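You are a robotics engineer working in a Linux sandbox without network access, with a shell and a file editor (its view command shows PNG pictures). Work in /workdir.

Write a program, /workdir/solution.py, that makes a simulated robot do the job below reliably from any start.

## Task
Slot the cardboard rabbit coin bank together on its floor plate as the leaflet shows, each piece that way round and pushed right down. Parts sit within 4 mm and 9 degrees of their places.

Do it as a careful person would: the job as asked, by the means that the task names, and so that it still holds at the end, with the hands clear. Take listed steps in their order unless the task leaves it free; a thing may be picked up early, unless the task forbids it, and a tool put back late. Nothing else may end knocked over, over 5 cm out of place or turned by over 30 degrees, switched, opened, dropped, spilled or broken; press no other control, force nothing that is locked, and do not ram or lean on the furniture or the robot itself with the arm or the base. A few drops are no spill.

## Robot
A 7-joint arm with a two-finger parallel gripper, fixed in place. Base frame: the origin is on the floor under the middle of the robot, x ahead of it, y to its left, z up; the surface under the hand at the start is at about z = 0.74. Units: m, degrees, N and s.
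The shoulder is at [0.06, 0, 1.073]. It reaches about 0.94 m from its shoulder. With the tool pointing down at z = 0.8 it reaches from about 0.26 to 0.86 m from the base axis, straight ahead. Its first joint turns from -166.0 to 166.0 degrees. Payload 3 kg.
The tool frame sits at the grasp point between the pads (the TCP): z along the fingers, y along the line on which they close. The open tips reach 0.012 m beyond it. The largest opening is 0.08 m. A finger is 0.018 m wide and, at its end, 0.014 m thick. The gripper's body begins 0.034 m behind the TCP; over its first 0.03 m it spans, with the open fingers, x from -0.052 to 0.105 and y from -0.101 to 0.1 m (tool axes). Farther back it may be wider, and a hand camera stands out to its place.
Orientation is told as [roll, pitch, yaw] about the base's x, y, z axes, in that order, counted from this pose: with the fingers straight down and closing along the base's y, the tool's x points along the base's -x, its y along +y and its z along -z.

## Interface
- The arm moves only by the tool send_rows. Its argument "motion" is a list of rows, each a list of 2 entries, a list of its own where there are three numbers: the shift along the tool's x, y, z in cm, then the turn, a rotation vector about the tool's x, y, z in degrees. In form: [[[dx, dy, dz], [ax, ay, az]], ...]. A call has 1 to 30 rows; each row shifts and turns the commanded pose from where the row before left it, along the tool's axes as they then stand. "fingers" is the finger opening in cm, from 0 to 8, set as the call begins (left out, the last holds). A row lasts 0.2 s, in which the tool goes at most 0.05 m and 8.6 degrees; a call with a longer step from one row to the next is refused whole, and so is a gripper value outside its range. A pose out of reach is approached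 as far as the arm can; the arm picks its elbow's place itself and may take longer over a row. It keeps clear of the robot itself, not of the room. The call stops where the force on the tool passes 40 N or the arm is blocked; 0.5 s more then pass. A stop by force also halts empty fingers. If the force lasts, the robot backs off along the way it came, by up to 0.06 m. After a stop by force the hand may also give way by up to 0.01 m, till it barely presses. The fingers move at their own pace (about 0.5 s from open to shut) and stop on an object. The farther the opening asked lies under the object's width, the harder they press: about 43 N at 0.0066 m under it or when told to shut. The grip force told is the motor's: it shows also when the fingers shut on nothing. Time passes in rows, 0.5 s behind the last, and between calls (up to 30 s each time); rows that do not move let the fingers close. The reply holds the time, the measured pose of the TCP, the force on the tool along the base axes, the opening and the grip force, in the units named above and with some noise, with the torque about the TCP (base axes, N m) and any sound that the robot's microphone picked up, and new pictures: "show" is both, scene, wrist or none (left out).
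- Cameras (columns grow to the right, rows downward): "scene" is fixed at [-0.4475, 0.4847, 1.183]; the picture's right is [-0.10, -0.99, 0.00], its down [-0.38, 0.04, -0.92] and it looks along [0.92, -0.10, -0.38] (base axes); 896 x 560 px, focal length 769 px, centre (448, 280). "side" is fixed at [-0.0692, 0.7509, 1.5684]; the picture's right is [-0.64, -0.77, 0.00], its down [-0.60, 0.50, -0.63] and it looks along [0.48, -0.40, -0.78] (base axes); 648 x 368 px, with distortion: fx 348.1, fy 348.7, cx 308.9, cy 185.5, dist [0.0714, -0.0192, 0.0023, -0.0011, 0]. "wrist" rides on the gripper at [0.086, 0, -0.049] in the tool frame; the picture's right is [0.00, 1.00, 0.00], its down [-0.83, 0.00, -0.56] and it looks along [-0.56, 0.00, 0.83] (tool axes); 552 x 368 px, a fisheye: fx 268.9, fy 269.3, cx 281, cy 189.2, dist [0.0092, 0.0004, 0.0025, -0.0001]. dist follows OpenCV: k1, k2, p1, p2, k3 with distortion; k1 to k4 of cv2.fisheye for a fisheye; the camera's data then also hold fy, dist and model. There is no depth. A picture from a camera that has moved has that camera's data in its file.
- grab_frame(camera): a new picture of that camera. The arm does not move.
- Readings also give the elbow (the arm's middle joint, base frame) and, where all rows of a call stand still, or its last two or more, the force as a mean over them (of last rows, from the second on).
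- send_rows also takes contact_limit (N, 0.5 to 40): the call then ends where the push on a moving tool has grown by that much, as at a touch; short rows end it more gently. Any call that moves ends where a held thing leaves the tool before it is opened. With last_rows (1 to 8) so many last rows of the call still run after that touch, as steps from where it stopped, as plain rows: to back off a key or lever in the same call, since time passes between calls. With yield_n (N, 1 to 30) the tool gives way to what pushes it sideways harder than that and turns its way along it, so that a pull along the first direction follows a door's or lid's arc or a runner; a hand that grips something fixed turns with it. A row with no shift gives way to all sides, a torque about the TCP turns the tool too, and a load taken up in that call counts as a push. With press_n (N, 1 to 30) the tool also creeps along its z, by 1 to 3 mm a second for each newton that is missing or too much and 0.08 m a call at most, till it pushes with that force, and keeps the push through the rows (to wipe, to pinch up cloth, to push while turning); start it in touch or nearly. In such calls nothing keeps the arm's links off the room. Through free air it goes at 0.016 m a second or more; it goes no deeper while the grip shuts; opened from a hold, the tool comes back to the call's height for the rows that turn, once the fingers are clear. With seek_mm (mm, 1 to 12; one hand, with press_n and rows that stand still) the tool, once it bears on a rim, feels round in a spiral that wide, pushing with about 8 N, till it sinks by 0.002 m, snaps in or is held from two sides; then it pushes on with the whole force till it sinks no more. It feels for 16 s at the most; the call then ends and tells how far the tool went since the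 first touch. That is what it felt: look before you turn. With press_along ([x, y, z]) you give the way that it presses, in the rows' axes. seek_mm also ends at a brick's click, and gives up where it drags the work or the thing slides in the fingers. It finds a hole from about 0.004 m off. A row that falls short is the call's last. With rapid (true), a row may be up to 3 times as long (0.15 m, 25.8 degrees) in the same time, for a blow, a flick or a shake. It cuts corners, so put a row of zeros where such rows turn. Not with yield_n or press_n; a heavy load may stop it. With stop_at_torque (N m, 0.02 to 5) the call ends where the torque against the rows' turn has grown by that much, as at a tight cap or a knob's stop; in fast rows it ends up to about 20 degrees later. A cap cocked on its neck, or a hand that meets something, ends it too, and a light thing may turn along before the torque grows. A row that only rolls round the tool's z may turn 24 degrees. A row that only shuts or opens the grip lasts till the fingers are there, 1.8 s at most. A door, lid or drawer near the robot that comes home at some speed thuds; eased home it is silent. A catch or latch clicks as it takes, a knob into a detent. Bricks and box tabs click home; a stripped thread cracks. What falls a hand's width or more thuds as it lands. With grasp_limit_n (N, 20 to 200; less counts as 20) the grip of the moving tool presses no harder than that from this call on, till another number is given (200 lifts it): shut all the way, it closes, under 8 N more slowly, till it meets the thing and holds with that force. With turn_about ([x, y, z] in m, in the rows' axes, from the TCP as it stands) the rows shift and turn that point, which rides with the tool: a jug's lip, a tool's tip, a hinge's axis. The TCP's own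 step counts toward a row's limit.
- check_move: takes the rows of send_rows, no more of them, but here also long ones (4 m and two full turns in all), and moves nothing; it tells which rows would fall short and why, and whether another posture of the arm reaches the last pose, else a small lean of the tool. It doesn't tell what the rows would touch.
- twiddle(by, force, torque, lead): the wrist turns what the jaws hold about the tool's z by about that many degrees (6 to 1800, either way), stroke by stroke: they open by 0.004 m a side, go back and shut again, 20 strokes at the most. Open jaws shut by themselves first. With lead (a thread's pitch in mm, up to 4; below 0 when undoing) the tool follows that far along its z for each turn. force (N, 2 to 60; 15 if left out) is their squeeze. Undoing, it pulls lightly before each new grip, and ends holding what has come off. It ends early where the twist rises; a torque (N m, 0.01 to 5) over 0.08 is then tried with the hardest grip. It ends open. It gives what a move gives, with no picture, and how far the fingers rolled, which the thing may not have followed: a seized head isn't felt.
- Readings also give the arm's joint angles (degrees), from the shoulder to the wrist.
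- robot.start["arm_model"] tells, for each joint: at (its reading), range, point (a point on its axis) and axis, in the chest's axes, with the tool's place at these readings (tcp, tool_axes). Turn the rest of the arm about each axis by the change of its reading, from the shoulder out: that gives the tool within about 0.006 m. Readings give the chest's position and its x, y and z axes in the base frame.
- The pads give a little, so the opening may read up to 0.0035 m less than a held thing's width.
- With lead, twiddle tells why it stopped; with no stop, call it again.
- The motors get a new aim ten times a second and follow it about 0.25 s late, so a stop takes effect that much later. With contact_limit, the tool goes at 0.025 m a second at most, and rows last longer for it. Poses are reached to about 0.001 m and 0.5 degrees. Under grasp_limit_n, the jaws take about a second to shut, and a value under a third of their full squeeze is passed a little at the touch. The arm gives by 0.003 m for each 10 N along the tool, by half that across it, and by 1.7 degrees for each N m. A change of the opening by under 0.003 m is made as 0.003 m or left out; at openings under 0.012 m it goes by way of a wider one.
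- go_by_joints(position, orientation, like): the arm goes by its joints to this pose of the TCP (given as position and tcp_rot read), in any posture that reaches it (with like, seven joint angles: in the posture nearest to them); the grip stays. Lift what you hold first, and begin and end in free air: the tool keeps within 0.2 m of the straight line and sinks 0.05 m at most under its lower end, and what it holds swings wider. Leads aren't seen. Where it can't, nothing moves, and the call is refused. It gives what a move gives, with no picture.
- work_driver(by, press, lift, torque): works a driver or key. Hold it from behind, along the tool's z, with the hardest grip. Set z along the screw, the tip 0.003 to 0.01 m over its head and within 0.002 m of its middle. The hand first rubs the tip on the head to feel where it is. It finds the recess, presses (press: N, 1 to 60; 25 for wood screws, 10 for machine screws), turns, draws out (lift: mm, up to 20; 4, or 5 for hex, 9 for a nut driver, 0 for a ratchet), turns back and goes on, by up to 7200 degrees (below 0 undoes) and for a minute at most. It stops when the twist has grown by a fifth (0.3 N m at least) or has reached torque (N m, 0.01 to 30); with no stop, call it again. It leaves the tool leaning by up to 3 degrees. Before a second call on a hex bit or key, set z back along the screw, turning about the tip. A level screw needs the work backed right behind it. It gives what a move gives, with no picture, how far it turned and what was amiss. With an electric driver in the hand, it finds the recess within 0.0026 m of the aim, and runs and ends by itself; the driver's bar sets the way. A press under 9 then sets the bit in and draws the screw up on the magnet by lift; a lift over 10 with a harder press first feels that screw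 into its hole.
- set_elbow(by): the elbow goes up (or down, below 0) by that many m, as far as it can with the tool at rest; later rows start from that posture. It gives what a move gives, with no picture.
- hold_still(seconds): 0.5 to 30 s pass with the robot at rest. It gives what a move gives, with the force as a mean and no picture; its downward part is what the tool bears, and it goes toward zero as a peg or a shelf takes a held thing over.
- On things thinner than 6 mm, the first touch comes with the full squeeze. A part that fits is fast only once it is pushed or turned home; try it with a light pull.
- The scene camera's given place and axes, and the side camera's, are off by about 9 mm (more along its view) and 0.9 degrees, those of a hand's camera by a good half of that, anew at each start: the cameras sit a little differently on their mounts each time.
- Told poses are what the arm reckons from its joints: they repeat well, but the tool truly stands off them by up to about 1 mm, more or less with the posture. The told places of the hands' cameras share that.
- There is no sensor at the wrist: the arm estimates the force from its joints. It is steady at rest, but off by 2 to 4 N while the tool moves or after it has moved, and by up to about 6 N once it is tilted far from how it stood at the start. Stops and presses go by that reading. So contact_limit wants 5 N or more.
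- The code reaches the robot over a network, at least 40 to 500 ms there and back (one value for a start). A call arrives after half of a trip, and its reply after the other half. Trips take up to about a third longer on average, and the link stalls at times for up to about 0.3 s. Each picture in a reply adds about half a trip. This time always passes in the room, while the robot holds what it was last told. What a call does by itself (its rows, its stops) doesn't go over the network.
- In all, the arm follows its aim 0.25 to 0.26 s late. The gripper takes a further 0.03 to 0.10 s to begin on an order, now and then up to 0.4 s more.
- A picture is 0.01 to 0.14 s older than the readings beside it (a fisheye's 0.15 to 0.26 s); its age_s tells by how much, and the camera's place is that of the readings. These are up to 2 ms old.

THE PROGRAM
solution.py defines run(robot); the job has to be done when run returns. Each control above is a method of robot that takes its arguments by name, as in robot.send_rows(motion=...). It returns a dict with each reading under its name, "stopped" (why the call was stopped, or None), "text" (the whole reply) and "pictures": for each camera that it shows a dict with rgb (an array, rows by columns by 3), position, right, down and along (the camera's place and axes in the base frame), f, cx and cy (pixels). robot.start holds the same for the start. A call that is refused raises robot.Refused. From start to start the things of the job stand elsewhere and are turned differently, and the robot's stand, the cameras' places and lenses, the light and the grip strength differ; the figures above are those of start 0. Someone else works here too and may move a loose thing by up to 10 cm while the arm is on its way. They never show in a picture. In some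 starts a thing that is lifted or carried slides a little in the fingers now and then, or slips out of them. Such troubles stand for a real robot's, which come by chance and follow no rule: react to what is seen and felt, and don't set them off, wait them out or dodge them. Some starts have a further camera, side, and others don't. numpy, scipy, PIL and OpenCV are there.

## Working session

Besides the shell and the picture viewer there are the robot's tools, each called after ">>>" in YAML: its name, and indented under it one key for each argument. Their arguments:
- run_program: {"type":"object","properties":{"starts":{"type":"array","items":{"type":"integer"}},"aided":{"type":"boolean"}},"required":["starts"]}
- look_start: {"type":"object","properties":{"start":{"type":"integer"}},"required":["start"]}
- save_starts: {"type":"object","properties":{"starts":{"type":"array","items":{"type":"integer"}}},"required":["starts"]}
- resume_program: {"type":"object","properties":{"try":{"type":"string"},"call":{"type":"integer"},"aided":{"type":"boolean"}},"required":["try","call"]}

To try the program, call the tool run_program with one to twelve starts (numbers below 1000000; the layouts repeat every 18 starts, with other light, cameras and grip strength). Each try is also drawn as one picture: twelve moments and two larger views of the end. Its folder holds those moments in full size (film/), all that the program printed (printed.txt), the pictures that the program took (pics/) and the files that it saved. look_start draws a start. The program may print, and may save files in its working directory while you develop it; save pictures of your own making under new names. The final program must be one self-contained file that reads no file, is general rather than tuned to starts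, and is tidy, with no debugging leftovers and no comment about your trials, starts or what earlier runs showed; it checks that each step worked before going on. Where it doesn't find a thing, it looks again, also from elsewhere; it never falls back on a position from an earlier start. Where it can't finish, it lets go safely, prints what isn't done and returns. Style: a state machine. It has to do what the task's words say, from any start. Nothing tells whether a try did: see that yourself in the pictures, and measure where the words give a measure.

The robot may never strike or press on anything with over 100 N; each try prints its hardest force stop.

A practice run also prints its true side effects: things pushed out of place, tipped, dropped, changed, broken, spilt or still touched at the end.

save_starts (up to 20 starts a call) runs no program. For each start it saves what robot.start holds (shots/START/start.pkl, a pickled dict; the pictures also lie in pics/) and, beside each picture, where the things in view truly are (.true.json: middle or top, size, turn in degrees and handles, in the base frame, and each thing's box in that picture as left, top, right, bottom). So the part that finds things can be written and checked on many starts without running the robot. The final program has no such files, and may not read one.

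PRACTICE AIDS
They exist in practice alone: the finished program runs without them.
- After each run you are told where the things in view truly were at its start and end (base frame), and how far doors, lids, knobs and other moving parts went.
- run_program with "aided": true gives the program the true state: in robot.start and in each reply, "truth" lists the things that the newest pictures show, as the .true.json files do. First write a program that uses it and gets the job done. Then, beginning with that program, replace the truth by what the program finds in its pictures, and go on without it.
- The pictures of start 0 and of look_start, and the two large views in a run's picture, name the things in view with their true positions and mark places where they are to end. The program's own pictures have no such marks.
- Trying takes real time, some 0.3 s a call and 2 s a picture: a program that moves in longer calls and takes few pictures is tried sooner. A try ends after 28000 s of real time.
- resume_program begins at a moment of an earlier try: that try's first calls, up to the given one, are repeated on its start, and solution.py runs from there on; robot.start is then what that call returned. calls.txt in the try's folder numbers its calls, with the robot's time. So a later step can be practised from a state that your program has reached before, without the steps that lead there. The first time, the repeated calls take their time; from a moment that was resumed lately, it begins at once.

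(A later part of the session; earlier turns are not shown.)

```bash
cd /workdir && ls -la . src runs | head -120 && wc -l src/*.py && cat build_dev.sh && cat src/a_head.py src/b_parts.py
```

```text
.:
total 104760
drwxr-xr-x  9 agent agent     4096 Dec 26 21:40 .
drwxr-xr-x 22 root  root      4096 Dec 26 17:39 ..
-rw-r--r--  1 agent agent     1752 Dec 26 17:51 ba.py
-rw-r--r--  1 agent agent     2218 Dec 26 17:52 base_explore.py
-rw-r--r--  1 agent agent      158 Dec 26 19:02 build_dev.sh
-rw-r--r--  1 agent agent     2826 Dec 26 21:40 dev.py
-rw-r--r--  1 agent agent      363 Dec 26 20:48 ed.py
-rw-r--r--  1 agent agent      884 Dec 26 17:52 f2.py
-rw-r--r--  1 agent agent     1091 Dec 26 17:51 faces.py
-rw-r--r--  1 agent agent 90720789 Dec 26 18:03 faces_scene.pkl
-rw-r--r--  1 agent agent     2101 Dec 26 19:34 fake.py
-rw-r--r--  1 agent agent 14797394 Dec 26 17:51 fit003.pkl
-rw-r--r--  1 agent agent     4522 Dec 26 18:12 geom.py
-rw-r--r--  1 agent agent      279 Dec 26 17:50 grid0.py
-rw-r--r--  1 agent agent     3055 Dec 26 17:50 gridfit.py
-rw-r--r--  1 agent agent     1870 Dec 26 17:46 lib.py
-rw-r--r--  1 agent agent     1089 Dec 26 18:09 ov1.py
-rw-r--r--  1 agent agent      820 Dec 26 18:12 ov2.py
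drwxr-xr-x  2 agent agent     4096 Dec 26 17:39 pics
-rw-r--r--  1 agent agent     5506 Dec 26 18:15 plan0.py
-rw-r--r--  1 agent agent      821 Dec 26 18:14 plan1.py
-rw-r--r--  1 agent agent     1007 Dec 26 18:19 plan2.py
-rw-r--r--  1 agent agent      981 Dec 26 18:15 reach.py
drwxr-xr-x 45 agent agent     4096 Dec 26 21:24 runs
-rw-r--r--  1 agent agent  1505800 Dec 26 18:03 scene3.pkl
-rw-r--r--  1 agent agent      671 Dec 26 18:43 sheet.py
drwxr-xr-x 20 agent agent     4096 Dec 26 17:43 shots
-rw-r--r--  1 agent agent     1573 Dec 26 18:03 show.py
-rw-r--r--  1 agent agent      595 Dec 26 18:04 show2.py
-rw-r--r--  1 agent agent     1211 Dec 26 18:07 show3.py
-rw-r--r--  1 agent agent      397 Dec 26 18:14 show4.py
-rw-r--r--  1 agent agent    54789 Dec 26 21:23 solution.py
drwxr-xr-x  2 agent agent     4096 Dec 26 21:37 src
drwxr-xr-x  3 agent agent     4096 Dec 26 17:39 start0
-rw-r--r--  1 agent agent      564 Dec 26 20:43 t_board.py
-rw-r--r--  1 agent agent      826 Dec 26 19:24 t_cal.py
-rw-r--r--  1 agent agent      956 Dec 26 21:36 t_find.py
-rw-r--r--  1 agent agent      710 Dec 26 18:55 t_fit.py
-rw-r--r--  1 agent agent      979 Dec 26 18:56 t_fit2.py
-rw-r--r--  1 agent agent     1381 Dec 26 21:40 t_grip.py
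-rw-r--r--  1 agent agent      397 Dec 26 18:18 t_ik.py
-rw-r--r--  1 agent agent      649 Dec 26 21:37 t_insp.py
-rw-r--r--  1 agent agent      313 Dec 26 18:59 t_plate.py
-rw-r--r--  1 agent agent      665 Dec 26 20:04 t_scene.py
-rw-r--r--  1 agent agent     1122 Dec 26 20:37 t_slip.py
-rw-r--r--  1 agent agent     2348 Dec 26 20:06 t_strip.py
drwxr-xr-x  2 agent agent     4096 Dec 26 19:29 tmp
drwxr-xr-x  2 agent agent     4096 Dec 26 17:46 v

runs:
total 180
drwxr-xr-x 45 agent agent 4096 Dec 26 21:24 .
drwxr-xr-x  9 agent agent 4096 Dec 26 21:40 ..
drwxr-xr-x  4 agent agent 4096 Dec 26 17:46 002_start0
drwxr-xr-x  4 agent agent 4096 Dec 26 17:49 003_start0
drwxr-xr-x  4 agent agent 4096 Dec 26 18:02 004_start3
drwxr-xr-x  4 agent agent 4096 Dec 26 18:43 005_start0
drwxr-xr-x  4 agent agent 4096 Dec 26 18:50 006_start1
drwxr-xr-x  4 agent agent 4096 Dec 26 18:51 006_start15
drwxr-xr-x  4 agent agent 4096 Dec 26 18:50 006_start2
drwxr-xr-x  4 agent agent 4096 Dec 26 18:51 006_start4
drwxr-xr-x  4 agent agent 4096 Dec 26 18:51 006_start5
drwxr-xr-x  4 agent agent 4096 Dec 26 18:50 006_start6
drwxr-xr-x  4 agent agent 4096 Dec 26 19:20 007_start1
drwxr-xr-x  4 agent agent 4096 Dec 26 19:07 007_start4
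drwxr-xr-x  4 agent agent 4096 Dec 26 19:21 007_start6
drwxr-xr-x  4 agent agent 4096 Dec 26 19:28 008_start6
drwxr-xr-x  4 agent agent 4096 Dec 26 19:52 009_start0
drwxr-xr-x  4 agent agent 4096 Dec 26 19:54 009_start15
drwxr-xr-x  4 agent agent 4096 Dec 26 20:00 009_start4
drwxr-xr-x  4 agent agent 4096 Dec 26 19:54 009_start9
drwxr-xr-x  4 agent agent 4096 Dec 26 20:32 010_start10
drwxr-xr-x  4 agent agent 4096 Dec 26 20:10 010_start11
drwxr-xr-x  4 agent agent 4096 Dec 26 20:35 010_start12
drwxr-xr-x  4 agent agent 4096 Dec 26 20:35 010_start13
drwxr-xr-x  4 agent agent 4096 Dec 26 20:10 010_start14
drwxr-xr-x  4 agent agent 4096 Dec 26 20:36 010_start16
drwxr-xr-x  4 agent agent 4096 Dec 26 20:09 010_start17
drwxr-xr-x  4 agent agent 4096 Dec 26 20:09 010_start2
drwxr-xr-x  4 agent agent 4096 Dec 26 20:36 010_start3
drwxr-xr-x  4 agent agent 4096 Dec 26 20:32 010_start5
drwxr-xr-x  4 agent agent 4096 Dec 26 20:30 010_start7
drwxr-xr-x  4 agent agent 4096 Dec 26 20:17 010_start8
drwxr-xr-x  4 agent agent 4096 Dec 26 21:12 011_start13
drwxr-xr-x  4 agent agent 4096 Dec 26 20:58 011_start20
drwxr-xr-x  4 agent agent 4096 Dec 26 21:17 011_start23
drwxr-xr-x  4 agent agent 4096 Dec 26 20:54 011_start25
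drwxr-xr-x  4 agent agent 4096 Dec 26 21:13 011_start28
drwxr-xr-x  4 agent agent 4096 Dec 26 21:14 011_start29
drwxr-xr-x  4 agent agent 4096 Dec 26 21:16 011_start32
drwxr-xr-x  4 agent agent 4096 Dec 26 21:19 011_start35
drwxr-xr-x  4 agent agent 4096 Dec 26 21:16 011_start37
drwxr-xr-x  4 agent agent 4096 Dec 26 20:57 011_start42
drwxr-xr-x  4 agent agent 4096 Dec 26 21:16 011_start45
drwxr-xr-x  4 agent agent 4096 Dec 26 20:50 011_start8
drwxr-xr-x  4 agent agent 4096 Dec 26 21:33 012_start20

src:
total 100
drwxr-xr-x 2 agent agent  4096 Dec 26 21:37 .
drwxr-xr-x 9 agent agent  4096 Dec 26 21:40 ..
-rw-r--r-- 1 agent agent  2045 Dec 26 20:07 a_head.py
-rw-r--r-- 1 agent agent  9589 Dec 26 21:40 b_parts.py
-rw-r--r-- 1 agent agent  9075 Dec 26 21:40 c_view.py
-rw-r--r-- 1 agent agent  5934 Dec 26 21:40 d_arm.py
-rw-r--r-- 1 agent agent  3797 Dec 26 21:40 e_fit.py
-rw-r--r-- 1 agent agent  2040 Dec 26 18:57 f_find.py
-rw-r--r-- 1 agent agent 17091 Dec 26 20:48 g_job.py
-rw-r--r-- 1 agent agent  4963 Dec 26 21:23 x_dev.py
-rw-r--r-- 1 agent agent  6357 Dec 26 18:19 x_exp1.py
-rw-r--r-- 1 agent agent  3414 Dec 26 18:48 x_exp2.py
-rw-r--r-- 1 agent agent  2446 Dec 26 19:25 x_exp3.py
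-rw-r--r-- 1 agent agent  2087 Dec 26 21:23 x_exp4.py
   68 src/a_head.py
  168 src/b_parts.py
  180 src/c_view.py
  128 src/d_arm.py
   75 src/e_fit.py
   44 src/f_find.py
  392 src/g_job.py
   80 src/x_dev.py
   98 src/x_exp1.py
   57 src/x_exp2.py
   37 src/x_exp3.py
   35 src/x_exp4.py
 1362 total
cat src/a_head.py src/b_parts.py src/c_view.py src/d_arm.py src/e_fit.py src/f_find.py src/g_job.py src/x_dev.py > solution.py && python -c "import solution"
"""Slots the cardboard rabbit coin bank together on its floor plate.

Lengths are in mm and angles in degrees. Poses are 4x4 matrices. The board
frame has its origin on the gridded board under the middle of the floor plate,
x along the board (the rabbit looks toward -x), y away from the robot, z up.
A piece's own frame has its outline in the x-z plane.
"""
from contextlib import suppress
from copy import copy
from dataclasses import dataclass
from itertools import product

import cv2
import numpy as np
from scipy.spatial.transform import Rotation

inv = np.linalg.inv
norm = np.linalg.norm


# ---------------------------------------------------------------- poses

def shift(x=0.0, y=0.0, z=0.0):
    pose = np.eye(4)
    pose[:3, 3] = x, y, z
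    return pose


def turn(x=0.0, y=0.0, z=0.0):
    pose = np.eye(4)
    pose[:3, :3] = Rotation.from_rotvec([x, y, z], degrees=True).as_matrix()
    return pose


def twist(six):
    """The pose of a shift and a rotation vector."""
    return shift(*six[:3]) @ turn(*six[3:6])


def untwist(pose):
    return np.r_[pose[:3, 3], Rotation.from_matrix(pose[:3, :3]).as_rotvec(degrees=True)]


def apply(pose, points):
    return np.asarray(points, float) @ pose[:3, :3].T + pose[:3, 3]


def gap(a, b):
    """How far two poses lie apart: a length and an angle."""
    six = untwist(inv(a) @ b)
    return norm(six[:3]), norm(six[3:])


def unit(vectors):
    return vectors / np.maximum(norm(vectors, axis=-1, keepdims=True), 1e-9)


def solve(misfit, start, spread, scale=np.inf, rounds=5):
    """Robust least squares. Each unknown is drawn toward 0 as far as its `spread` is small."""
    x = np.array(start, float)
    for _ in range(rounds):
        off = misfit(x)
        slope = np.stack([(misfit(x + step) - off) / 1e-3 for step in 1e-3 * np.eye(len(x))], 1)
        weighted = slope.T / (1 + (off / scale) ** 2)
        pull = 1 / np.square(spread, dtype=float) * np.ones(len(x))
        x -= np.linalg.solve(weighted @ slope + np.diag(pull), weighted @ off + pull * x)
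    return x


# ---------------------------------------------------------------- the kit

CARD = 4.0
PLATE_HALF = (88, 65)
PLATE_TOP = 8.0
RASTER, RASTER_REACH = 0.5, 130
FLAT = turn(x=-90)


def by_faces(x, z, lean=0, heading=0):
    """A grip across the card. The heading tells on which side the hand's camera is."""
    return shift(x, 0, z) @ turn(y=lean) @ turn(z=heading) @ turn(x=180)


class Slab:
    """A flat body with an outline."""

    def __init__(self, corners, thickness=CARD):
        self.corners, self.half = np.array(corners, float), thickness / 2
        self.raster = np.zeros((int(2 * RASTER_REACH / RASTER),) * 2, np.uint8)
        cv2.fillPoly(self.raster, [np.int32(16 * (self.corners + RASTER_REACH) / RASTER)], 1, shift=4)
        points, tangents = [], []
        for a, b in zip(self.corners, np.roll(self.corners, -1, 0)):
            count = round(norm(b - a) / 2)
            points += [a + (b - a) * (k + 0.5) / count for k in range(count)]
            tangents += [unit(b - a)] * count
        self.rim = np.insert(points, 1, 0, axis=1)
        self.along = np.insert(tangents, 1, 0, axis=1)
        self.outward = np.cross((0, 1, 0), self.along)
        steps = np.arange(-RASTER_REACH, RASTER_REACH, 6.0)
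        grid = np.array(list(product(steps, [0], steps)))
        self.inside = grid[self.covers(grid)]
        self.centre = np.insert(np.argwhere(self.raster).mean(0)[::-1] * RASTER - RASTER_REACH, 1, 0)
        self.skin = np.vstack([points + (0, side * self.half, 0) for points in (self.rim, self.inside) for side in (-1, 1)])

    def covers(self, points):
        """Whether points of the slab's plane lie within its outline."""
        cells = np.clip(np.rint((points[..., ::2] + RASTER_REACH) / RASTER), 0, len(self.raster) - 1).astype(int)
        return self.raster[cells[..., 1], cells[..., 0]] > 0


def block(length, width, height):
    """A box that stands on the origin, as a slab and its pose."""
    corners = np.array([(-1, -1), (1, -1), (1, 1), (-1, 1)]) * (length / 2, width / 2)
    return Slab(corners, height), shift(z=height / 2) @ FLAT


class Kind(Slab):
    """A shape of the kit, which comes in a holder so high. `span` is the width between the
    fingers, `entry` the height over its seat from which it may touch others on its way down.
    `way` leads to there, as shifts and turns from the seat along the board's axes.
    `drop` is how far short of the seat the hand has to stop."""

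    def __init__(self, outline, mirrored=False, holder=16, grips=(), span=CARD, entry=0.0, way=None, drop=0.0):
        corners = np.array([pair.split(",") for pair in outline.split()], float)
        super().__init__(np.vstack([corners, corners[::-1] * (-1, 1)]) if mirrored else corners)
        self.mirrored, self.holder, self.grips, self.span = mirrored, holder, grips, span
        self.entry, self.drop = entry, drop
        self.way = way or [(0, 0, entry + 30, 0, 0, 0)]


PLATE = Kind("64,-65 73,-63.2 81,-58 86.2,-50 88,-41 88,41 86.2,50 81,58 73,63.2 64,65", True)
FLANK = Kind(
    """-47,0 -20,0 -20,-5 -17.5,-7.5 17.5,-7.5 20,-5 20,0 45,0 48.3,0.5 51,2 56.5,7.5 60.5,14 63,21 64,29
    62.9,37 60.3,44 56.3,50.3 52.6,54 52,55.5 52,59 51,62.5 48.8,65 45.5,66 42,66 40.2,63 40.2,33 35.8,33
    35.8,63 34,66 10,66 10,70.5 8,73 -8,73 -10,70.5 -10,66 -34,66 -35.8,63 -35.8,33 -40.2,33 -40.2,63
    -42,66 -45,66 -48.5,65 -51,62.5 -52,59 -52,5 -51.3,2.5 -49.5,0.7""",
    grips=[by_faces(0, 68), by_faces(10, 64, 20), by_faces(22, 64, 40)], entry=7.5)
CHEST = Kind(
    """23,0 24.8,3 24.8,33 29.2,33 29.2,3 31,0 59,0 62,1.5 63,4 63,24 62,26.5 59,28 56,28 54.2,25 54.2,14
    49.8,14 49.8,25 48,28 46,28 46,60 44.5,63 41,64 39.2,61 39.2,51 34.8,51 34.8,61 33,64 31,64 31,68 27,72
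    14,72 14,106 12.5,109 10,110 4,110 2.2,107 2.2,95""",
    True, grips=[by_faces(0, 104)], entry=66)
RUMP = Kind(
    """23,0 24.8,3 24.8,33 29.2,33 29.2,3 31,0 39,0 42,1.5 43,4 43,52 42,63 39.3,71.5 35.3,79 29.5,85.7
    22.5,90.7 14.5,94 4,96 2.2,93 2.2,85.3""",
    True, grips=[by_faces(0, 92), by_faces(0, 92, -20), by_faces(-10, 90, -40)], entry=66)
BACK = Kind(
    "10.2,-24.8 10.2,-29 34,-29 35.5,-27.5 35.5,27.5 34,29 10.2,29 10.2,24.8",
    True, holder=10, grips=[turn(x=90) @ shift(-22, 0, 10) @ turn(z=180) @ turn(x=180)], span=58,
    way=[(0, 0, 58, 0, 20, 0), (0, 0, 22, 0, 20, 0), (0, -1.5, 20, 0, 0, 0), (0, -1.5, 16, -7, 0, 0),
         (0, -1.5, 6, -7, 0, 0), (0, 0.8, 6, -7, 0, 0), (0, 0.8, 3, 0, 0, 0)])
TAIL = Kind(
    """-2.2,0 2.2,0 2.2,-19.8 4,-23 7.1,-22.9 8.4,-23.6 9.2,-26.1 11.1,-28.5 13.9,-29.7 16.1,-29.7 18.7,-28.5
    21.1,-30.3 24.9,-31.5 27.7,-30.8 29.7,-28.8 30.6,-26.1 33.9,-26.3 36.9,-25.1 38.9,-22.5 39.4,-19.8
    38.7,-16.8 41.1,-15.1 42.7,-11.3 41.4,-7.1 38.7,-4.9 39.4,-2.3 38.9,0.9 36.9,3.5 33.9,4.7 30.6,4.4
    29.6,7.2 27.4,9.2 24.9,9.7 22.1,9.1 19.4,7.5 15.2,7.5 14.6,9.2 13.6,11.2 11.7,12 -8.1,12 -10.1,11.2
    -11,9.2 -11,-11.5 -10.1,-13.6 -8.1,-14.5 -4,-14.5 -2.2,-11.5""",
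    grips=[by_faces(26, 10, 30, 180)], entry=34)
FOOT = Kind(
    """-2.2,0 2.2,0 2.2,-11 4,-14 10.2,-14 12.5,-6.7 13.9,-0.2 13.7,3.8 12.2,7.3 9.5,10.5 6.2,12.5 2,13.8
    -2,13.8 -7,12.3 -13.5,10 -41,0.1 -44,-1.9 -45.8,-4.7 -45.7,-7.7 -43.8,-10.5 -40.5,-12.5 -36,-13.6
    -31,-14 -4,-14 -2.2,-11""",
    holder=10, grips=[by_faces(-18.5, 14, -25)], entry=28)
PAW = Kind(
    """-2.2,0 2.2,0 2.2,-19 4,-22 7,-21.9 9.3,-20.9 10.6,-19.2 11,-17.2 11,10.3 10.3,12.8 8.8,14.3 6.5,15
    -20,15.6 -21.8,12.6 -21.8,2.8 -26.2,2.8 -26.2,12.6 -28,15.7 -30.5,15.8 -34.5,14.8 -37.7,12.6 -40,9
    -41,4.8 -40.8,0.8 -39.5,-2.7 -37,-5.7 -9.5,-21.3 -7,-21.9 -4,-22 -2.2,-19""",
    holder=10, grips=[by_faces(-30, 10)], entry=35)
CARROT = Kind(
    """-39.2,0 -34.8,0 -34.8,-2.7 -33,-5.7 21.1,-10.5 24.6,-10 27.1,-8.5 28.9,-6.5 32.9,-6.5 34.8,-3.5 34.8,0
    39.2,0 39.2,-4 41,-7 43.6,-8.2 48.1,-9.6 53.6,-10.5 56.3,-10.2 57.7,-8.8 57.3,-7 55.1,-5 52.6,-3.5
    52.3,-2.5 53.1,-1.6 57.1,-0.2 58.7,1.8 57.1,3.9 53.1,5.3 52.3,6.3 52.8,7.3 55.4,8.8 57.5,11 57.9,12.7
    56.6,14 53.6,14.5 48.1,13.5 41.1,11.2 35.1,9.2 31.6,9.1 30.1,10 28.6,13.3 26.6,15.5 24.4,16.8 21.1,17.2
    4.6,14.8 -57.9,5.8 -60.4,4.3 -61.4,1.5 -60.4,-1.3 -57.9,-2.8 -46.9,-3.9 -46,-4.5 -45.9,-5.6 -41,-5.7
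    -39.2,-2.7""",
    holder=10, grips=[by_faces(22, 21, 20, 180), by_faces(22, 21, 20)], entry=20, drop=5)
MUZZLE = Kind(
    """-2.2,0 2.2,0 2.2,-21.6 4,-24.6 12,-24.6 12,-20.1 13.4,-19.8 14.2,-19.1 18.7,-3.9 20.7,3.1 21.9,11.6
    21.5,16.6 20.5,22.1 18.7,25.6 15.9,29.3 12.4,32.1 9.2,34.1 4.9,36.4 -0.1,37.8 -5.1,38.1 -10,37.1
    -11.8,34.1 -11.8,16.8 -16.2,16.8 -16.2,32.4 -17.9,35.1 -24.1,33.3 -34.1,29.3 -35.9,28.4 -37.8,25.8
    -37.8,9.9 -42.2,9.9 -42.2,22.6 -43.8,25.4 -48.1,24 -52.6,21.8 -55.9,18.8 -58.3,15.1 -59.5,11.1 -59.8,7.1
    -59.3,3.6 -57.9,-0.1 -55.6,-3.4 -52.1,-6.1 -48.1,-8 -31.1,-13.9 -19.6,-18.8 -15.1,-19.1 -13.8,-19.4
    -12.9,-21.4 -12.9,-35.9 -12.4,-37.6 -11.3,-38.7 -9.6,-39 -4,-39 -2.2,-35.9""",
    holder=20, grips=[by_faces(0, 35)], entry=54)
FACE = Kind(
    """2.2,0 2.2,-26.4 4,-29.4 8.2,-29.3 16.2,-28.3 23.2,-26.4 30.2,-23.9 35.2,-20.7 38.2,-16.7 39.6,-13.2
    39.9,-10.7 39.2,-7.2 37.7,-4.7 34.2,-1.7 32.2,-0.2 31.7,1.3 31.7,6.3 31.2,11.3 30.2,14.8 28.2,18.8
    25.9,22.8 25.9,32.3 25.2,34.8 23.7,36.7 21.7,37.6 20,37.8 18.2,34.8 18.2,25.7 13.8,25.7 13.8,34.8 12,37.8""",
    True, grips=[by_faces(0, 38)], entry=50)
WHISKERS = Kind(
    "2.2,0 2.2,-15 4,-18 12,-18 29,-20 23,-12 36,-8 23,-3 29,4 10,3 8,12",
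    True, holder=10, grips=[shift(0, 0, 9) @ turn(z=-90) @ turn(x=180)], span=58, entry=37)
EAR = Kind(
    """-2.2,0 2.2,0 2.2,-19 4,-22 7.1,-22 9,-21.4 10,-19.4 10,4.4 13.8,11.2 17.2,20.6 19.4,30.6 20.2,40.6
    19.9,49.4 18.8,56.2 17.2,61.2 14.9,65.6 12.1,68.1 9.1,69 5.9,68.1 2.5,65.6 -0.9,61.2 -3.8,55.6 -6.9,48.1
    -9.4,38.8 -10.5,29.4 -10.6,21.9 -10,10.6 -10,-19.1 -9.1,-21.2 -7.1,-22 -4,-22 -2.2,-19""",
    grips=[by_faces(7, 58)], entry=34)


@dataclass(eq=False)
class Piece:
    """`seat` is where it belongs, `pose` where it was last seen; it slots into the pieces named in `into`."""
    name: str
    kind: Kind
    seat: np.ndarray
    into: tuple = ()
    pose: np.ndarray = None
    seated: bool = False


def leaflet():
    """The floor plate and the pieces in the order of the leaflet's steps."""
    def at(x, y, z, yaw=0):
        return shift(x, y, PLATE_TOP + z) @ turn(z=yaw)

    flanks = ("far flank", "near flank")
    return [
        Piece("floor plate", PLATE, at(0, 0, -CARD / 2) @ FLAT, pose=at(0, 0, -CARD / 2) @ FLAT, seated=True),
        Piece("far flank", FLANK, at(0, 27, 0), ("floor plate",)),
        Piece("near flank", FLANK, at(0, -27, 0), ("floor plate",)),
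        Piece("chest", CHEST, at(-38, 0, 0, -90), flanks),
        Piece("rump", RUMP, at(38, 0, 0, -90), flanks),
        Piece("back", BACK, at(0, 0, 68, 180) @ FLAT, flanks),
        Piece("tail", TAIL, at(38, 0, 85.3), ("rump",)),
        Piece("far foot", FOOT, at(-38, 52, 14), ("chest",)),
        Piece("near foot", FOOT, at(-38, -52, 14), ("chest",)),
        Piece("far paw", PAW, at(-38, 37, 51), ("chest",)),
        Piece("near paw", PAW, at(-38, -37, 51), ("chest",)),
        Piece("carrot", CARROT, at(-62, 0, 53.8, 90), ("far paw", "near paw")),
        Piece("muzzle", MUZZLE, at(-38, 0, 95), ("chest",)),
        Piece("face", FACE, at(-52, 0, 111.8, -90), ("muzzle",)),
        Piece("whiskers", WHISKERS, at(-78, 0, 104.9, -90), ("muzzle",)),
        Piece("far ear", EAR, at(-52, 16, 137.5), ("face",)),
        Piece("near ear", EAR, at(-52, -16, 137.5), ("face",)),
    ]
```

```bash
cd /workdir && cat src/c_view.py src/d_arm.py
```

```text
# ---------------------------------------------------------------- pictures

def sample(image, pixels):
    """Values of an image at any array of pixel positions; 0 outside it."""
    flat = pixels.reshape(-1, 2).astype(np.float32)
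    padded = np.resize(flat, (len(flat) // 1024 + 1, 1024, 2))
    values = cv2.remap(image, padded, None, cv2.INTER_LINEAR)
    return values.reshape((-1,) + image.shape[2:])[:len(flat)].reshape(pixels.shape[:-1] + image.shape[2:])


def warmth(rgb):
    """High on card, print and wood, low on the green board and the blue table."""
    return np.log((rgb[..., 0] + 6) / (rgb[..., 2] + 6))


class View:
    """A picture. `told` is its camera in the base frame as the robot tells it,
    `pose` the camera in the board frame as far as that is known."""

    def __init__(self, picture, tool=None, opening=0.0):
        self.focal = np.array([picture["f"], picture.get("fy", picture["f"])])
        self.centre = np.array([picture["cx"], picture["cy"]])
        self.fisheye = picture["dist"] if picture.get("model") == "fisheye" else None
        self.told = shift(*1000 * np.array(picture["position"]))
        axes = np.array([picture["right"], picture["down"], picture["along"]]).T
        self.told[:3, :3] = Rotation.from_matrix(axes).as_matrix()
        self.pose = None
        rgb = picture["rgb"].astype(np.float32) + 4
        self.size = np.array(rgb.shape[1::-1])
        self.rgb = cv2.GaussianBlur(rgb, (0, 0), 0.6)
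        self.grey = np.log(self.rgb).mean(2)
        red, green, blue = cv2.split(np.log(cv2.GaussianBlur(rgb, (0, 0), 1.2)))
        self.green = ((green - red > 0.1) & (green - blue > -0.03)).astype(np.float32)
        self.board_warmth = np.median(warmth(self.rgb)[self.green > 0]) + 0.1 if self.green.any() else 0.0
        self.fingers = np.zeros_like(self.green)
        if tool is not None:
            for corners in box_corners(finger_boxes(opening) + [-2, 2]):
                pixels = self.project(apply(tool, corners), self.told)
                cv2.fillConvexPoly(self.fingers, cv2.convexHull(np.int32(pixels)), 1)

    def behind_fingers(self, pixels):
        return sample(self.fingers, pixels) > 0

    def project(self, points, pose=None):
        local = apply(inv(self.pose if pose is None else pose), points)
        xy, depth = local[..., :2], local[..., 2:]
        if self.fisheye is None:
            return self.centre + self.focal * xy / np.maximum(depth, 1)
        angle = np.arctan2(norm(xy, axis=-1, keepdims=True), depth)
        bent = angle * np.polyval(np.r_[self.fisheye[::-1], 1], angle ** 2)
        return self.centre + self.focal * unit(xy) * bent

    def shows(self, pixels, margin=6):
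        inside = ((pixels > margin) & (pixels < self.size - 1 - margin)).all(-1)
        if self.fisheye is None:
            return inside
        return inside & (norm(pixels - self.centre, axis=-1) < 1.03 * self.focal[0])

    def flatten(self, image, xs, ys, z=0.0):
        """An image laid onto a level plane of the board frame, and where it was in view."""
        pixels = self.project(np.stack(np.broadcast_arrays(xs[None], ys[:, None], z), -1))
        return sample(image, pixels), self.shows(pixels)


# ---------------------------------------------------------------- the board

GRID = 20
BOARD_X, BOARD_Y = (-410, 410), (-205, 115)


def grid_samples():
    xs = np.arange(BOARD_X[0] + 10, BOARD_X[1], GRID)
    ys = np.arange(BOARD_Y[0] + 10, BOARD_Y[1], GRID)
    rows = [(x, y + d, 0, 0, 1, 0) for x in xs for y in ys[:-1] for d in (6, 14)]
    rows += [(x + d, y, 0, 1, 0, 0) for x in xs[:-1] for y in ys for d in (6, 14)]
    return np.hsplit(np.array(rows, float), 2)


GRID_POINTS, GRID_ALONG = grid_samples()


def peak(profiles, offsets):
    """Place and height of each profile's highest peak; no height at a profile's end."""
    top = profiles.argmax(1)
    inner = np.clip(top, 1, len(offsets) - 2)
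    low, mid, high = (profiles[np.arange(len(top)), inner + k] for k in (-1, 0, 1))
    part = 0.5 * (low - high) / np.minimum(low - 2 * mid + high, -1e-6)
    return offsets[inner] + np.clip(part, -1, 1) * (offsets[1] - offsets[0]), mid * (top == inner)


def find_grid_lines(view, reach):
    """Grid points on bare board, the pixels where their lines are seen, and the lines' normals."""
    pixels = view.project(GRID_POINTS)
    along = view.project(GRID_POINTS + GRID_ALONG) - pixels
    normal = unit(along[:, ::-1] * (-1, 1))
    across = abs(((view.project(GRID_POINTS + GRID_ALONG[:, [1, 0, 2]]) - pixels) * normal).sum(1))
    keep = view.shows(pixels) & (across * GRID > 8) & (norm(along, axis=1) * GRID > 6)
    keep &= sample(cv2.erode(view.green, np.ones((7, 7))), pixels) > 0.9
    pixels, along, normal = pixels[keep], along[keep], normal[keep]
    offsets = np.arange(-reach - 2.5, reach + 2.51, 0.5)
    across = pixels[:, None] + normal[:, None] * offsets[:, None]
    profiles = np.mean([sample(view.grey, across + k * along[:, None]) for k in range(-3, 4)], 0)
    ridge = profiles[:, 5:-5] - (profiles[:, :-10] + profiles[:, 10:]) / 2
    offset, height = peak(ridge, offsets[5:-5])
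    seen = height > 0.03
    return GRID_POINTS[keep][seen], (pixels + normal * offset[:, None])[seen], normal[seen], keep.sum()


def fit_grid(view, reaches=(6, 4, 2, 2)):
    """Sets view.pose by the board's grid; tells whether the grid bears that out."""
    start = view.pose
    for reach in reaches:
        points, pixels, normals, tried = find_grid_lines(view, reach)
        if len(points) < 40:
            return False

        def misfit(six):
            return ((view.project(points, start @ twist(six)) - pixels) * normals).sum(1)

        six = solve(misfit, untwist(inv(start) @ view.pose), (20, 20, 20, 3, 3, 3), reach / 5)
        view.pose = start @ twist(six)
    good = (abs(misfit(six)) < 0.5).sum()
    view.note = (int(good), int(tried), round(float(np.median(abs(misfit(six)))), 2))  #DBG
    return good >= max(40, 0.6 * tried)


def grid_frame(view):
    """Some frame that lies on the board's grid, from the grid's two waves in the flattened picture."""
    steps = np.arange(-512, 512, 2.0)
    xs, ys = view.pose[0, 3] + steps, view.pose[1, 3] + steps
    ridge = view.grey - cv2.GaussianBlur(view.grey, (0, 0), 2.5)
    bare, shown = view.flatten(cv2.erode(view.green, np.ones((9, 9))), xs, ys)
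    weight = bare * shown / (1 + (steps[None] ** 2 + steps[:, None] ** 2) / 250 ** 2) ** 2
    if weight.sum() < 300:
        return None
    lines = view.flatten(ridge, xs, ys)[0] * weight
    power = np.fft.fftshift(abs(np.fft.fft2(lines, (2048, 2048)))).astype(np.float32)
    angle, rate = np.meshgrid(np.radians(np.arange(0, 90, 0.25)), np.linspace(0.9, 1.1, 41) / GRID)
    waves = [rate[..., None] * np.stack([np.cos(angle + a), np.sin(angle + a)], -1) for a in (0, np.pi / 2)]
    best = np.prod([sample(power, 1024 + 4096 * wave) for wave in waves], 0).argmax()
    places = np.stack(np.meshgrid(xs, ys), -1)
    origin = (places * weight[..., None]).sum((0, 1)) / weight.sum()
    for wave in (wave.reshape(-1, 2)[best] for wave in waves):
        phase = np.angle((lines * np.exp(2j * np.pi * (places - origin) @ wave)).sum())
        origin = origin + phase / (2 * np.pi) * wave / (wave @ wave)
    return shift(*origin) @ turn(z=np.degrees(angle.flat[best])) @ shift(y=-GRID_POINTS[-1, 1] % GRID - GRID)


def find_board(view):
    """Sets view.pose from a level guess of any place and heading; tells whether one pose alone fits."""
    frame = grid_frame(view)
    if frame is None:
        return False
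    view.pose = inv(frame) @ view.pose
    if not fit_grid(view, (5, 4, 3, 2, 2)):
        return False
    x, y = np.meshgrid(np.arange(-500, 500, 5) + 2.5, np.arange(-295, 205, 5) + 2.5)
    plate = PLATE.covers(np.stack([x, 0 * x, y], -1) * 1.03)
    board = (abs(x) < BOARD_X[1]) & (y > BOARD_Y[0]) & (y < BOARD_Y[1])
    evidence = [(0, view.green, np.where(board, 1, -4)), (0, 1 - view.green, -0.3 * board),
                (PLATE_TOP, view.green, -9 * plate), (PLATE_TOP, 1 - view.green, 1.3 * plate)]
    xs, ys = np.arange(-1000, 1000, 5) + 2.5, np.arange(-795, 705, 5) + 2.5
    cells = np.arange(-25, 26) * GRID
    on_line = shift(y=GRID_POINTS[-1, 1])
    found, options = view.pose, []
    for quarter in range(4):
        view.pose = on_line @ turn(z=90 * quarter) @ inv(on_line) @ found
        if (view.told @ inv(view.pose))[:2, 1] @ view.told[:2, 3] < 0:
            continue
        score = sum(cv2.matchTemplate(np.multiply(*view.flatten(image, xs, ys, z)), np.float32(weights), cv2.TM_CCORR)
                    for z, image, weights in evidence)[::4, ::4]
        for index in np.argsort(-score, axis=None)[:2]:
            row, column = np.unravel_index(index, score.shape)
            options.append((score[row, column], shift(-cells[column], -cells[row]) @ view.pose))
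    options.sort(key=lambda option: -option[0])
    view.pose = options[0][1]
    view.margin = options[0][0] - options[1][0]  #DBG
    return fit_grid(view, (3, 2, 2)) and options[0][0] - options[1][0] > 120


# ---------------------------------------------------------------- the arm

FINGERS_DOWN = turn(y=180)
STILL = [[0, 0, 0], [0, 0, 0]]


HAND = [((-21, 21), (-102, 102), (-72, -34)), ((-31, 31), (-104, 104), (-112, -72)), ((-54, -20), (-25, 25), (-92, -46)),
        ((70, 112), (-18, 18), (-96, -49)), ((20, 80), (-10, 10), (-112, -72)), ((-48, 48), (-48, 48), (-260, -105))]
FINGER = [((-9, 9), (0, 14), (-8, 12)), ((-10, 10), (5, 20), (-16, -8)), ((-11, 11), (8, 27), (-34, -16))]


def finger_boxes(opening):
    """Boxes round the fingers, along the tool's axes."""
    finger = np.array(FINGER) + np.array([[0], [opening / 2], [0]])
    return np.vstack([finger, np.sort(finger * [[1], [-1], [1]])])


def box_corners(boxes):
    return np.array([list(product(*box)) for box in boxes])


def clearance(tool, opening, points):
    """How far the hand stays from the points; below 0 where one lies inside it."""
    boxes = np.vstack([HAND, finger_boxes(opening)])
    local = apply(inv(tool), points[norm(points - tool[:3, 3], axis=1) < 190])
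    out = abs(local[:, None] - boxes.mean(2)) - np.ptp(boxes, axis=2) / 2
    return np.min(norm(np.maximum(out, 0), axis=2) + np.minimum(out.max(2), 0), initial=50)


class Arm:
    """Moves the tool to poses in the base frame."""

    def __init__(self, robot):
        self.robot = robot
        self.reading = robot.start
        self.aim = self.pose
        model = robot.start["arm_model"]
        chest = shift(*1000 * np.array(robot.start["chest position"]))
        chest[:3, :3] = np.transpose(robot.start["chest axes"])
        self.rest = np.array(model["at"])
        self.limits = np.array(model["range"])
        self.points = apply(chest, 1000 * np.array(model["point"]))
        self.axes = unit(np.array(model["axis"]) @ chest[:3, :3].T)
        self.rest_pose = self.pose

    @property
    def pose(self):
        pose = shift(*1000 * np.array(self.reading["position"]))
        pose[:3, :3] = Rotation.from_euler("xyz", self.reading["tcp_rot"], degrees=True).as_matrix()
        return pose @ FINGERS_DOWN

    @property
    def opening(self):
        return 1000 * self.reading["gripper_width"]

    def forward(self, joints):
        pose = np.eye(4)
        for point, axis, angle in zip(self.points, self.axes, joints - self.rest):
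            pose = pose @ shift(*point) @ turn(*angle * axis) @ shift(*-point)
        return pose @ self.rest_pose

    def split(self, pose):
        """A pose's yaw, on the branch that the last joint can reach, and the tilt that is left."""
        x, y, z, w = Rotation.from_matrix((pose @ FINGERS_DOWN)[:3, :3]).as_quat()
        middle = self.bearing(pose) - self.limits[6].mean()
        yaw = (2 * np.degrees(np.arctan2(z, w)) - middle + 180) % 360 - 180 + middle
        return yaw, untwist(turn(z=-yaw) @ pose @ FINGERS_DOWN)[3:]

    def bearing(self, pose):
        x, y, _ = pose[:3, 3] - self.points[1]
        return np.degrees(np.arctan2(y, x))

    def posture(self, pose):
        """Joint angles for a pose with the elbow up, and how far they stay from limits and full stretch."""
        bearing = self.bearing(pose)
        easy = np.array([bearing, 20, 0, 100, 0, 60, bearing - self.split(pose)[0]])

        def misfit(change):
            return untwist(inv(pose) @ self.forward(easy + change)) * (1, 1, 1, 5, 5, 5)

        change = np.zeros(7)
        for spread in (0.1, 0.3, 1, 3):
            change = solve(misfit, change, spread * np.array([3, 3, 1, 3, 3, 3, 3]), rounds=3)
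        joints = easy + change
        room = min((joints - self.limits[:, 0]).min(), (self.limits[:, 1] - joints).min(), joints[3] - 42)
        return joints, room if norm(misfit(change)) < 2 else -90

    def row_to(self, pose):
        """The row that leads the aim to a pose, rounded as the robot takes it."""
        six = untwist(inv(self.aim) @ pose)
        step, swing = (six[:3] / 10).round(2), six[3:].round(2)
        self.aim = self.aim @ shift(*10 * step) @ turn(*swing)
        return [step.tolist(), swing.tolist()]

    def rows_to(self, goal, step):
        origin = self.aim
        (yaw0, tilt0), (yaw1, tilt1) = self.split(origin), self.split(goal)
        way = goal[:3, 3] - origin[:3, 3]
        swing = np.hypot(yaw1 - yaw0, norm(tilt1 - tilt0))
        count = int(np.ceil(max(norm(way) / step, swing / 7.5) - 0.02))
        return [self.row_to(shift(*origin[:3, 3] + part * way) @ turn(z=yaw0 + part * (yaw1 - yaw0))
                            @ turn(*tilt0 + part * (tilt1 - tilt0)) @ FINGERS_DOWN)
                for part in np.arange(1, count + 1) / max(count, 1)]

    def move(self, *legs, show="none", **options):
        """Goes straight from pose to pose, each leg given as (pose, mm a row); tells why it ended early, if it did."""
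        rows = [row for goal, step in legs for row in self.rows_to(goal, step)]
        if show != "none":
            rows += [STILL] * 3
        calls = [rows[first:first + 30] for first in range(0, len(rows), 30)] or [[STILL]]
        for call in calls:
            self.reading = self.robot.send_rows(motion=call, show=show if call is calls[-1] else "none", **options)
            why = self.reading["stopped"] or ("out of reach" in self.reading["text"] and "out of reach")
            if why:
                self.aim = self.pose
                return why
        if show != "none":
            self.aim = self.pose
        return None

    def unwind(self):
        """Brings the elbow back up where it has wandered; needs free air round the hand."""
        joints = self.posture(self.aim)[0]
        orientation = Rotation.from_matrix((self.aim @ FINGERS_DOWN)[:3, :3]).as_euler("xyz", degrees=True)
        with suppress(self.robot.Refused):
            self.reading = self.robot.go_by_joints(position=(self.aim[:3, 3] / 1000).tolist(),
                                                   orientation=orientation.tolist(), like=joints.tolist())
```

```bash
cd /workdir && cat src/e_fit.py src/f_find.py
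```

```text
# ---------------------------------------------------------------- outlines in pictures

def hidden(points, eye, bodies):
    """Which points are hidden from the eye by bodies, given as (slab, pose)."""
    out = np.zeros(len(points), bool)
    for slab, pose in bodies:
        origin, rays = apply(inv(pose), eye), (points - eye) @ pose[:3, :3]
        climb = np.where(abs(rays[:, 1]) < 1e-6, 1e-6, rays[:, 1])
        enters, leaves = np.clip((np.array([[-slab.half], [slab.half]]) - origin[1]) / climb, 0, 1)
        for part in (enters, (enters + leaves) / 2, leaves):
            out |= (enters != leaves) & slab.covers(origin + rays * part[:, None])
    return out


def silhouette(view, kind, pose, others, floor):
    """The points of a piece's outline that a view shows against what lies behind:
    in the piece's frame, as pixels, and the pixels' tangents and outward normals."""
    eye = apply(inv(pose), view.pose[:3, 3])
    wall_shown = ((eye - kind.rim) * kind.outward).sum(1) > 0
    rows = []
    for side in (-1, 1):
        edge = wall_shown != (side * eye[1] > CARD / 2)
        points = kind.rim[edge] + (0, side * CARD / 2, 0)
        rows.append(np.stack([points, points + kind.along[edge], points + 0.7 * (kind.outward[edge] + (0, side, 0))]))
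    points, ahead, beside = np.concatenate(rows, 1)
    placed = apply(pose, points)
    pixels = view.project(placed)
    tangent = view.project(apply(pose, ahead)) - pixels
    normal = unit(tangent[:, ::-1] * (-1, 1))
    normal *= np.sign(((view.project(apply(pose, beside)) - pixels) * normal).sum(1))[:, None]
    keep = view.shows(pixels) & ~view.behind_fingers(pixels) & (placed[:, 2] > floor)
    keep &= norm(tangent, axis=1) * norm(placed - view.pose[:3, 3], axis=1) > 0.3 * view.focal[0]
    keep &= ~hidden(apply(pose, beside), view.pose[:3, 3], [(kind, pose), *others])
    return points[keep], pixels[keep], tangent[keep], normal[keep]


def find_edges(view, pixels, tangent, normal, reach):
    """How far along each normal the clearest edge lies, and how clear it is."""
    offsets = np.arange(-reach - 1.5, reach + 1.51, 0.5)
    across = pixels[:, None] + normal[:, None] * offsets[:, None]
    colours = np.mean([sample(view.rgb, across + k * tangent[:, None]) for k in range(-2, 3)], 0)
    inner, outer = colours[:, :-4], colours[:, 4:]
    contrast = norm(outer - inner, axis=2) / (norm(colours, axis=2).mean(1, keepdims=True) + 10)
    cooling = np.minimum(warmth(inner), view.board_warmth + 0.45) - warmth(outer)
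    return peak(np.sqrt(contrast * np.maximum(cooling, 0) + 0.05 * contrast ** 2), offsets[2:-2])


def fit_outline(views, kind, guess, spread, others=(), floor=-np.inf, reaches=(4, 3, 2, 1.5)):
    """The pose near the guess at which a piece's outline lies on edges in the
    views, and the share of the outline that then does."""
    six = np.zeros(6)
    for reach in reaches:
        found, tried = [], 0
        for view in views:
            points, pixels, tangent, normal = silhouette(view, kind, guess @ twist(six), others, floor)
            if len(points):
                offset, clear = find_edges(view, pixels, tangent, normal, reach)
                seen = clear > CLEAR_EDGE
                found.append((view, points[seen], (pixels + normal * offset[:, None])[seen], normal[seen]))
                tried += len(points)
        if tried < 12:
            return guess, 0.0

        def misfit(six):
            pose = guess @ twist(six)
            return np.concatenate([((view.project(apply(pose, points)) - pixels) * normal).sum(1)
                                   for view, points, pixels, normal in found])

        six = solve(misfit, six, spread, reach / 3, rounds=3)
    return guess @ twist(six), (abs(misfit(six)) < 0.8).sum() / tried


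CLEAR_EDGE = 0.04


def solid(views, points):
    """How surely something stands at each point: two views show it, and none sees the board or table through it."""
    sure, count = np.ones(points.shape[:-1], np.float32), 0
    for view in views:
        pixels = view.project(points)
        shown = view.shows(pixels) & ~view.behind_fingers(pixels)
        shown &= norm(points - view.pose[:3, 3], axis=-1) < 480
        warm = np.clip((sample(warmth(view.rgb), pixels) - view.board_warmth) / 0.25, 0, 1)
        sure = np.minimum(sure, np.where(shown, warm, 1))
        count = count + shown
    return sure * (count >= 2)


def stencil(inside):
    """Weights that give 1 on a solid shape with nothing round it."""
    ring = (cv2.dilate(np.uint8(inside), np.ones((7, 7))) > 0) & ~inside
    return inside / inside.sum() - ring / ring.sum()


def standing_places(views, kinds):
    """Likely poses of pieces that stand upright along the board: (score, kind, pose)."""
    xs, ys, zs = np.arange(-420, 420, 2.0), np.arange(*BOARD_Y, 2.0), np.arange(12, 120, 2.0)
    space = np.stack([solid(views, np.stack(np.broadcast_arrays(xs, y, zs[:, None]), -1)) for y in ys])
    space -= 0.25 * (np.roll(space, 5, 0) + np.roll(space, -5, 0))
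    waves = np.fft.rfft(space)
    window = np.stack(np.broadcast_arrays(np.fft.ifftshift(xs), 0, zs[:, None]), -1)
    for kind in kinds:
        for yaw, pitch in product((0,) if kind.mirrored else (0, 180), (-15, 0, 15)):
            pose = turn(z=yaw) @ turn(y=pitch)
            pose = shift(z=HOLDER_FLOOR - apply(pose, kind.rim)[:, 2].min()) @ pose
            weights = np.fft.rfft(stencil(kind.covers(apply(inv(pose), window)))).conj()
            score = np.fft.irfft(np.einsum("yzk,zk->yk", waves, weights))
            for row, column in summits(score):
                yield score[row, column], kind, shift(xs[column], ys[row]) @ pose


def summits(score, least=0.3):
    score = np.float32(score)
    return np.argwhere((score == cv2.dilate(score, np.ones((11, 11)))) & (score > least))


HOLDER_FLOOR = 2.0
```

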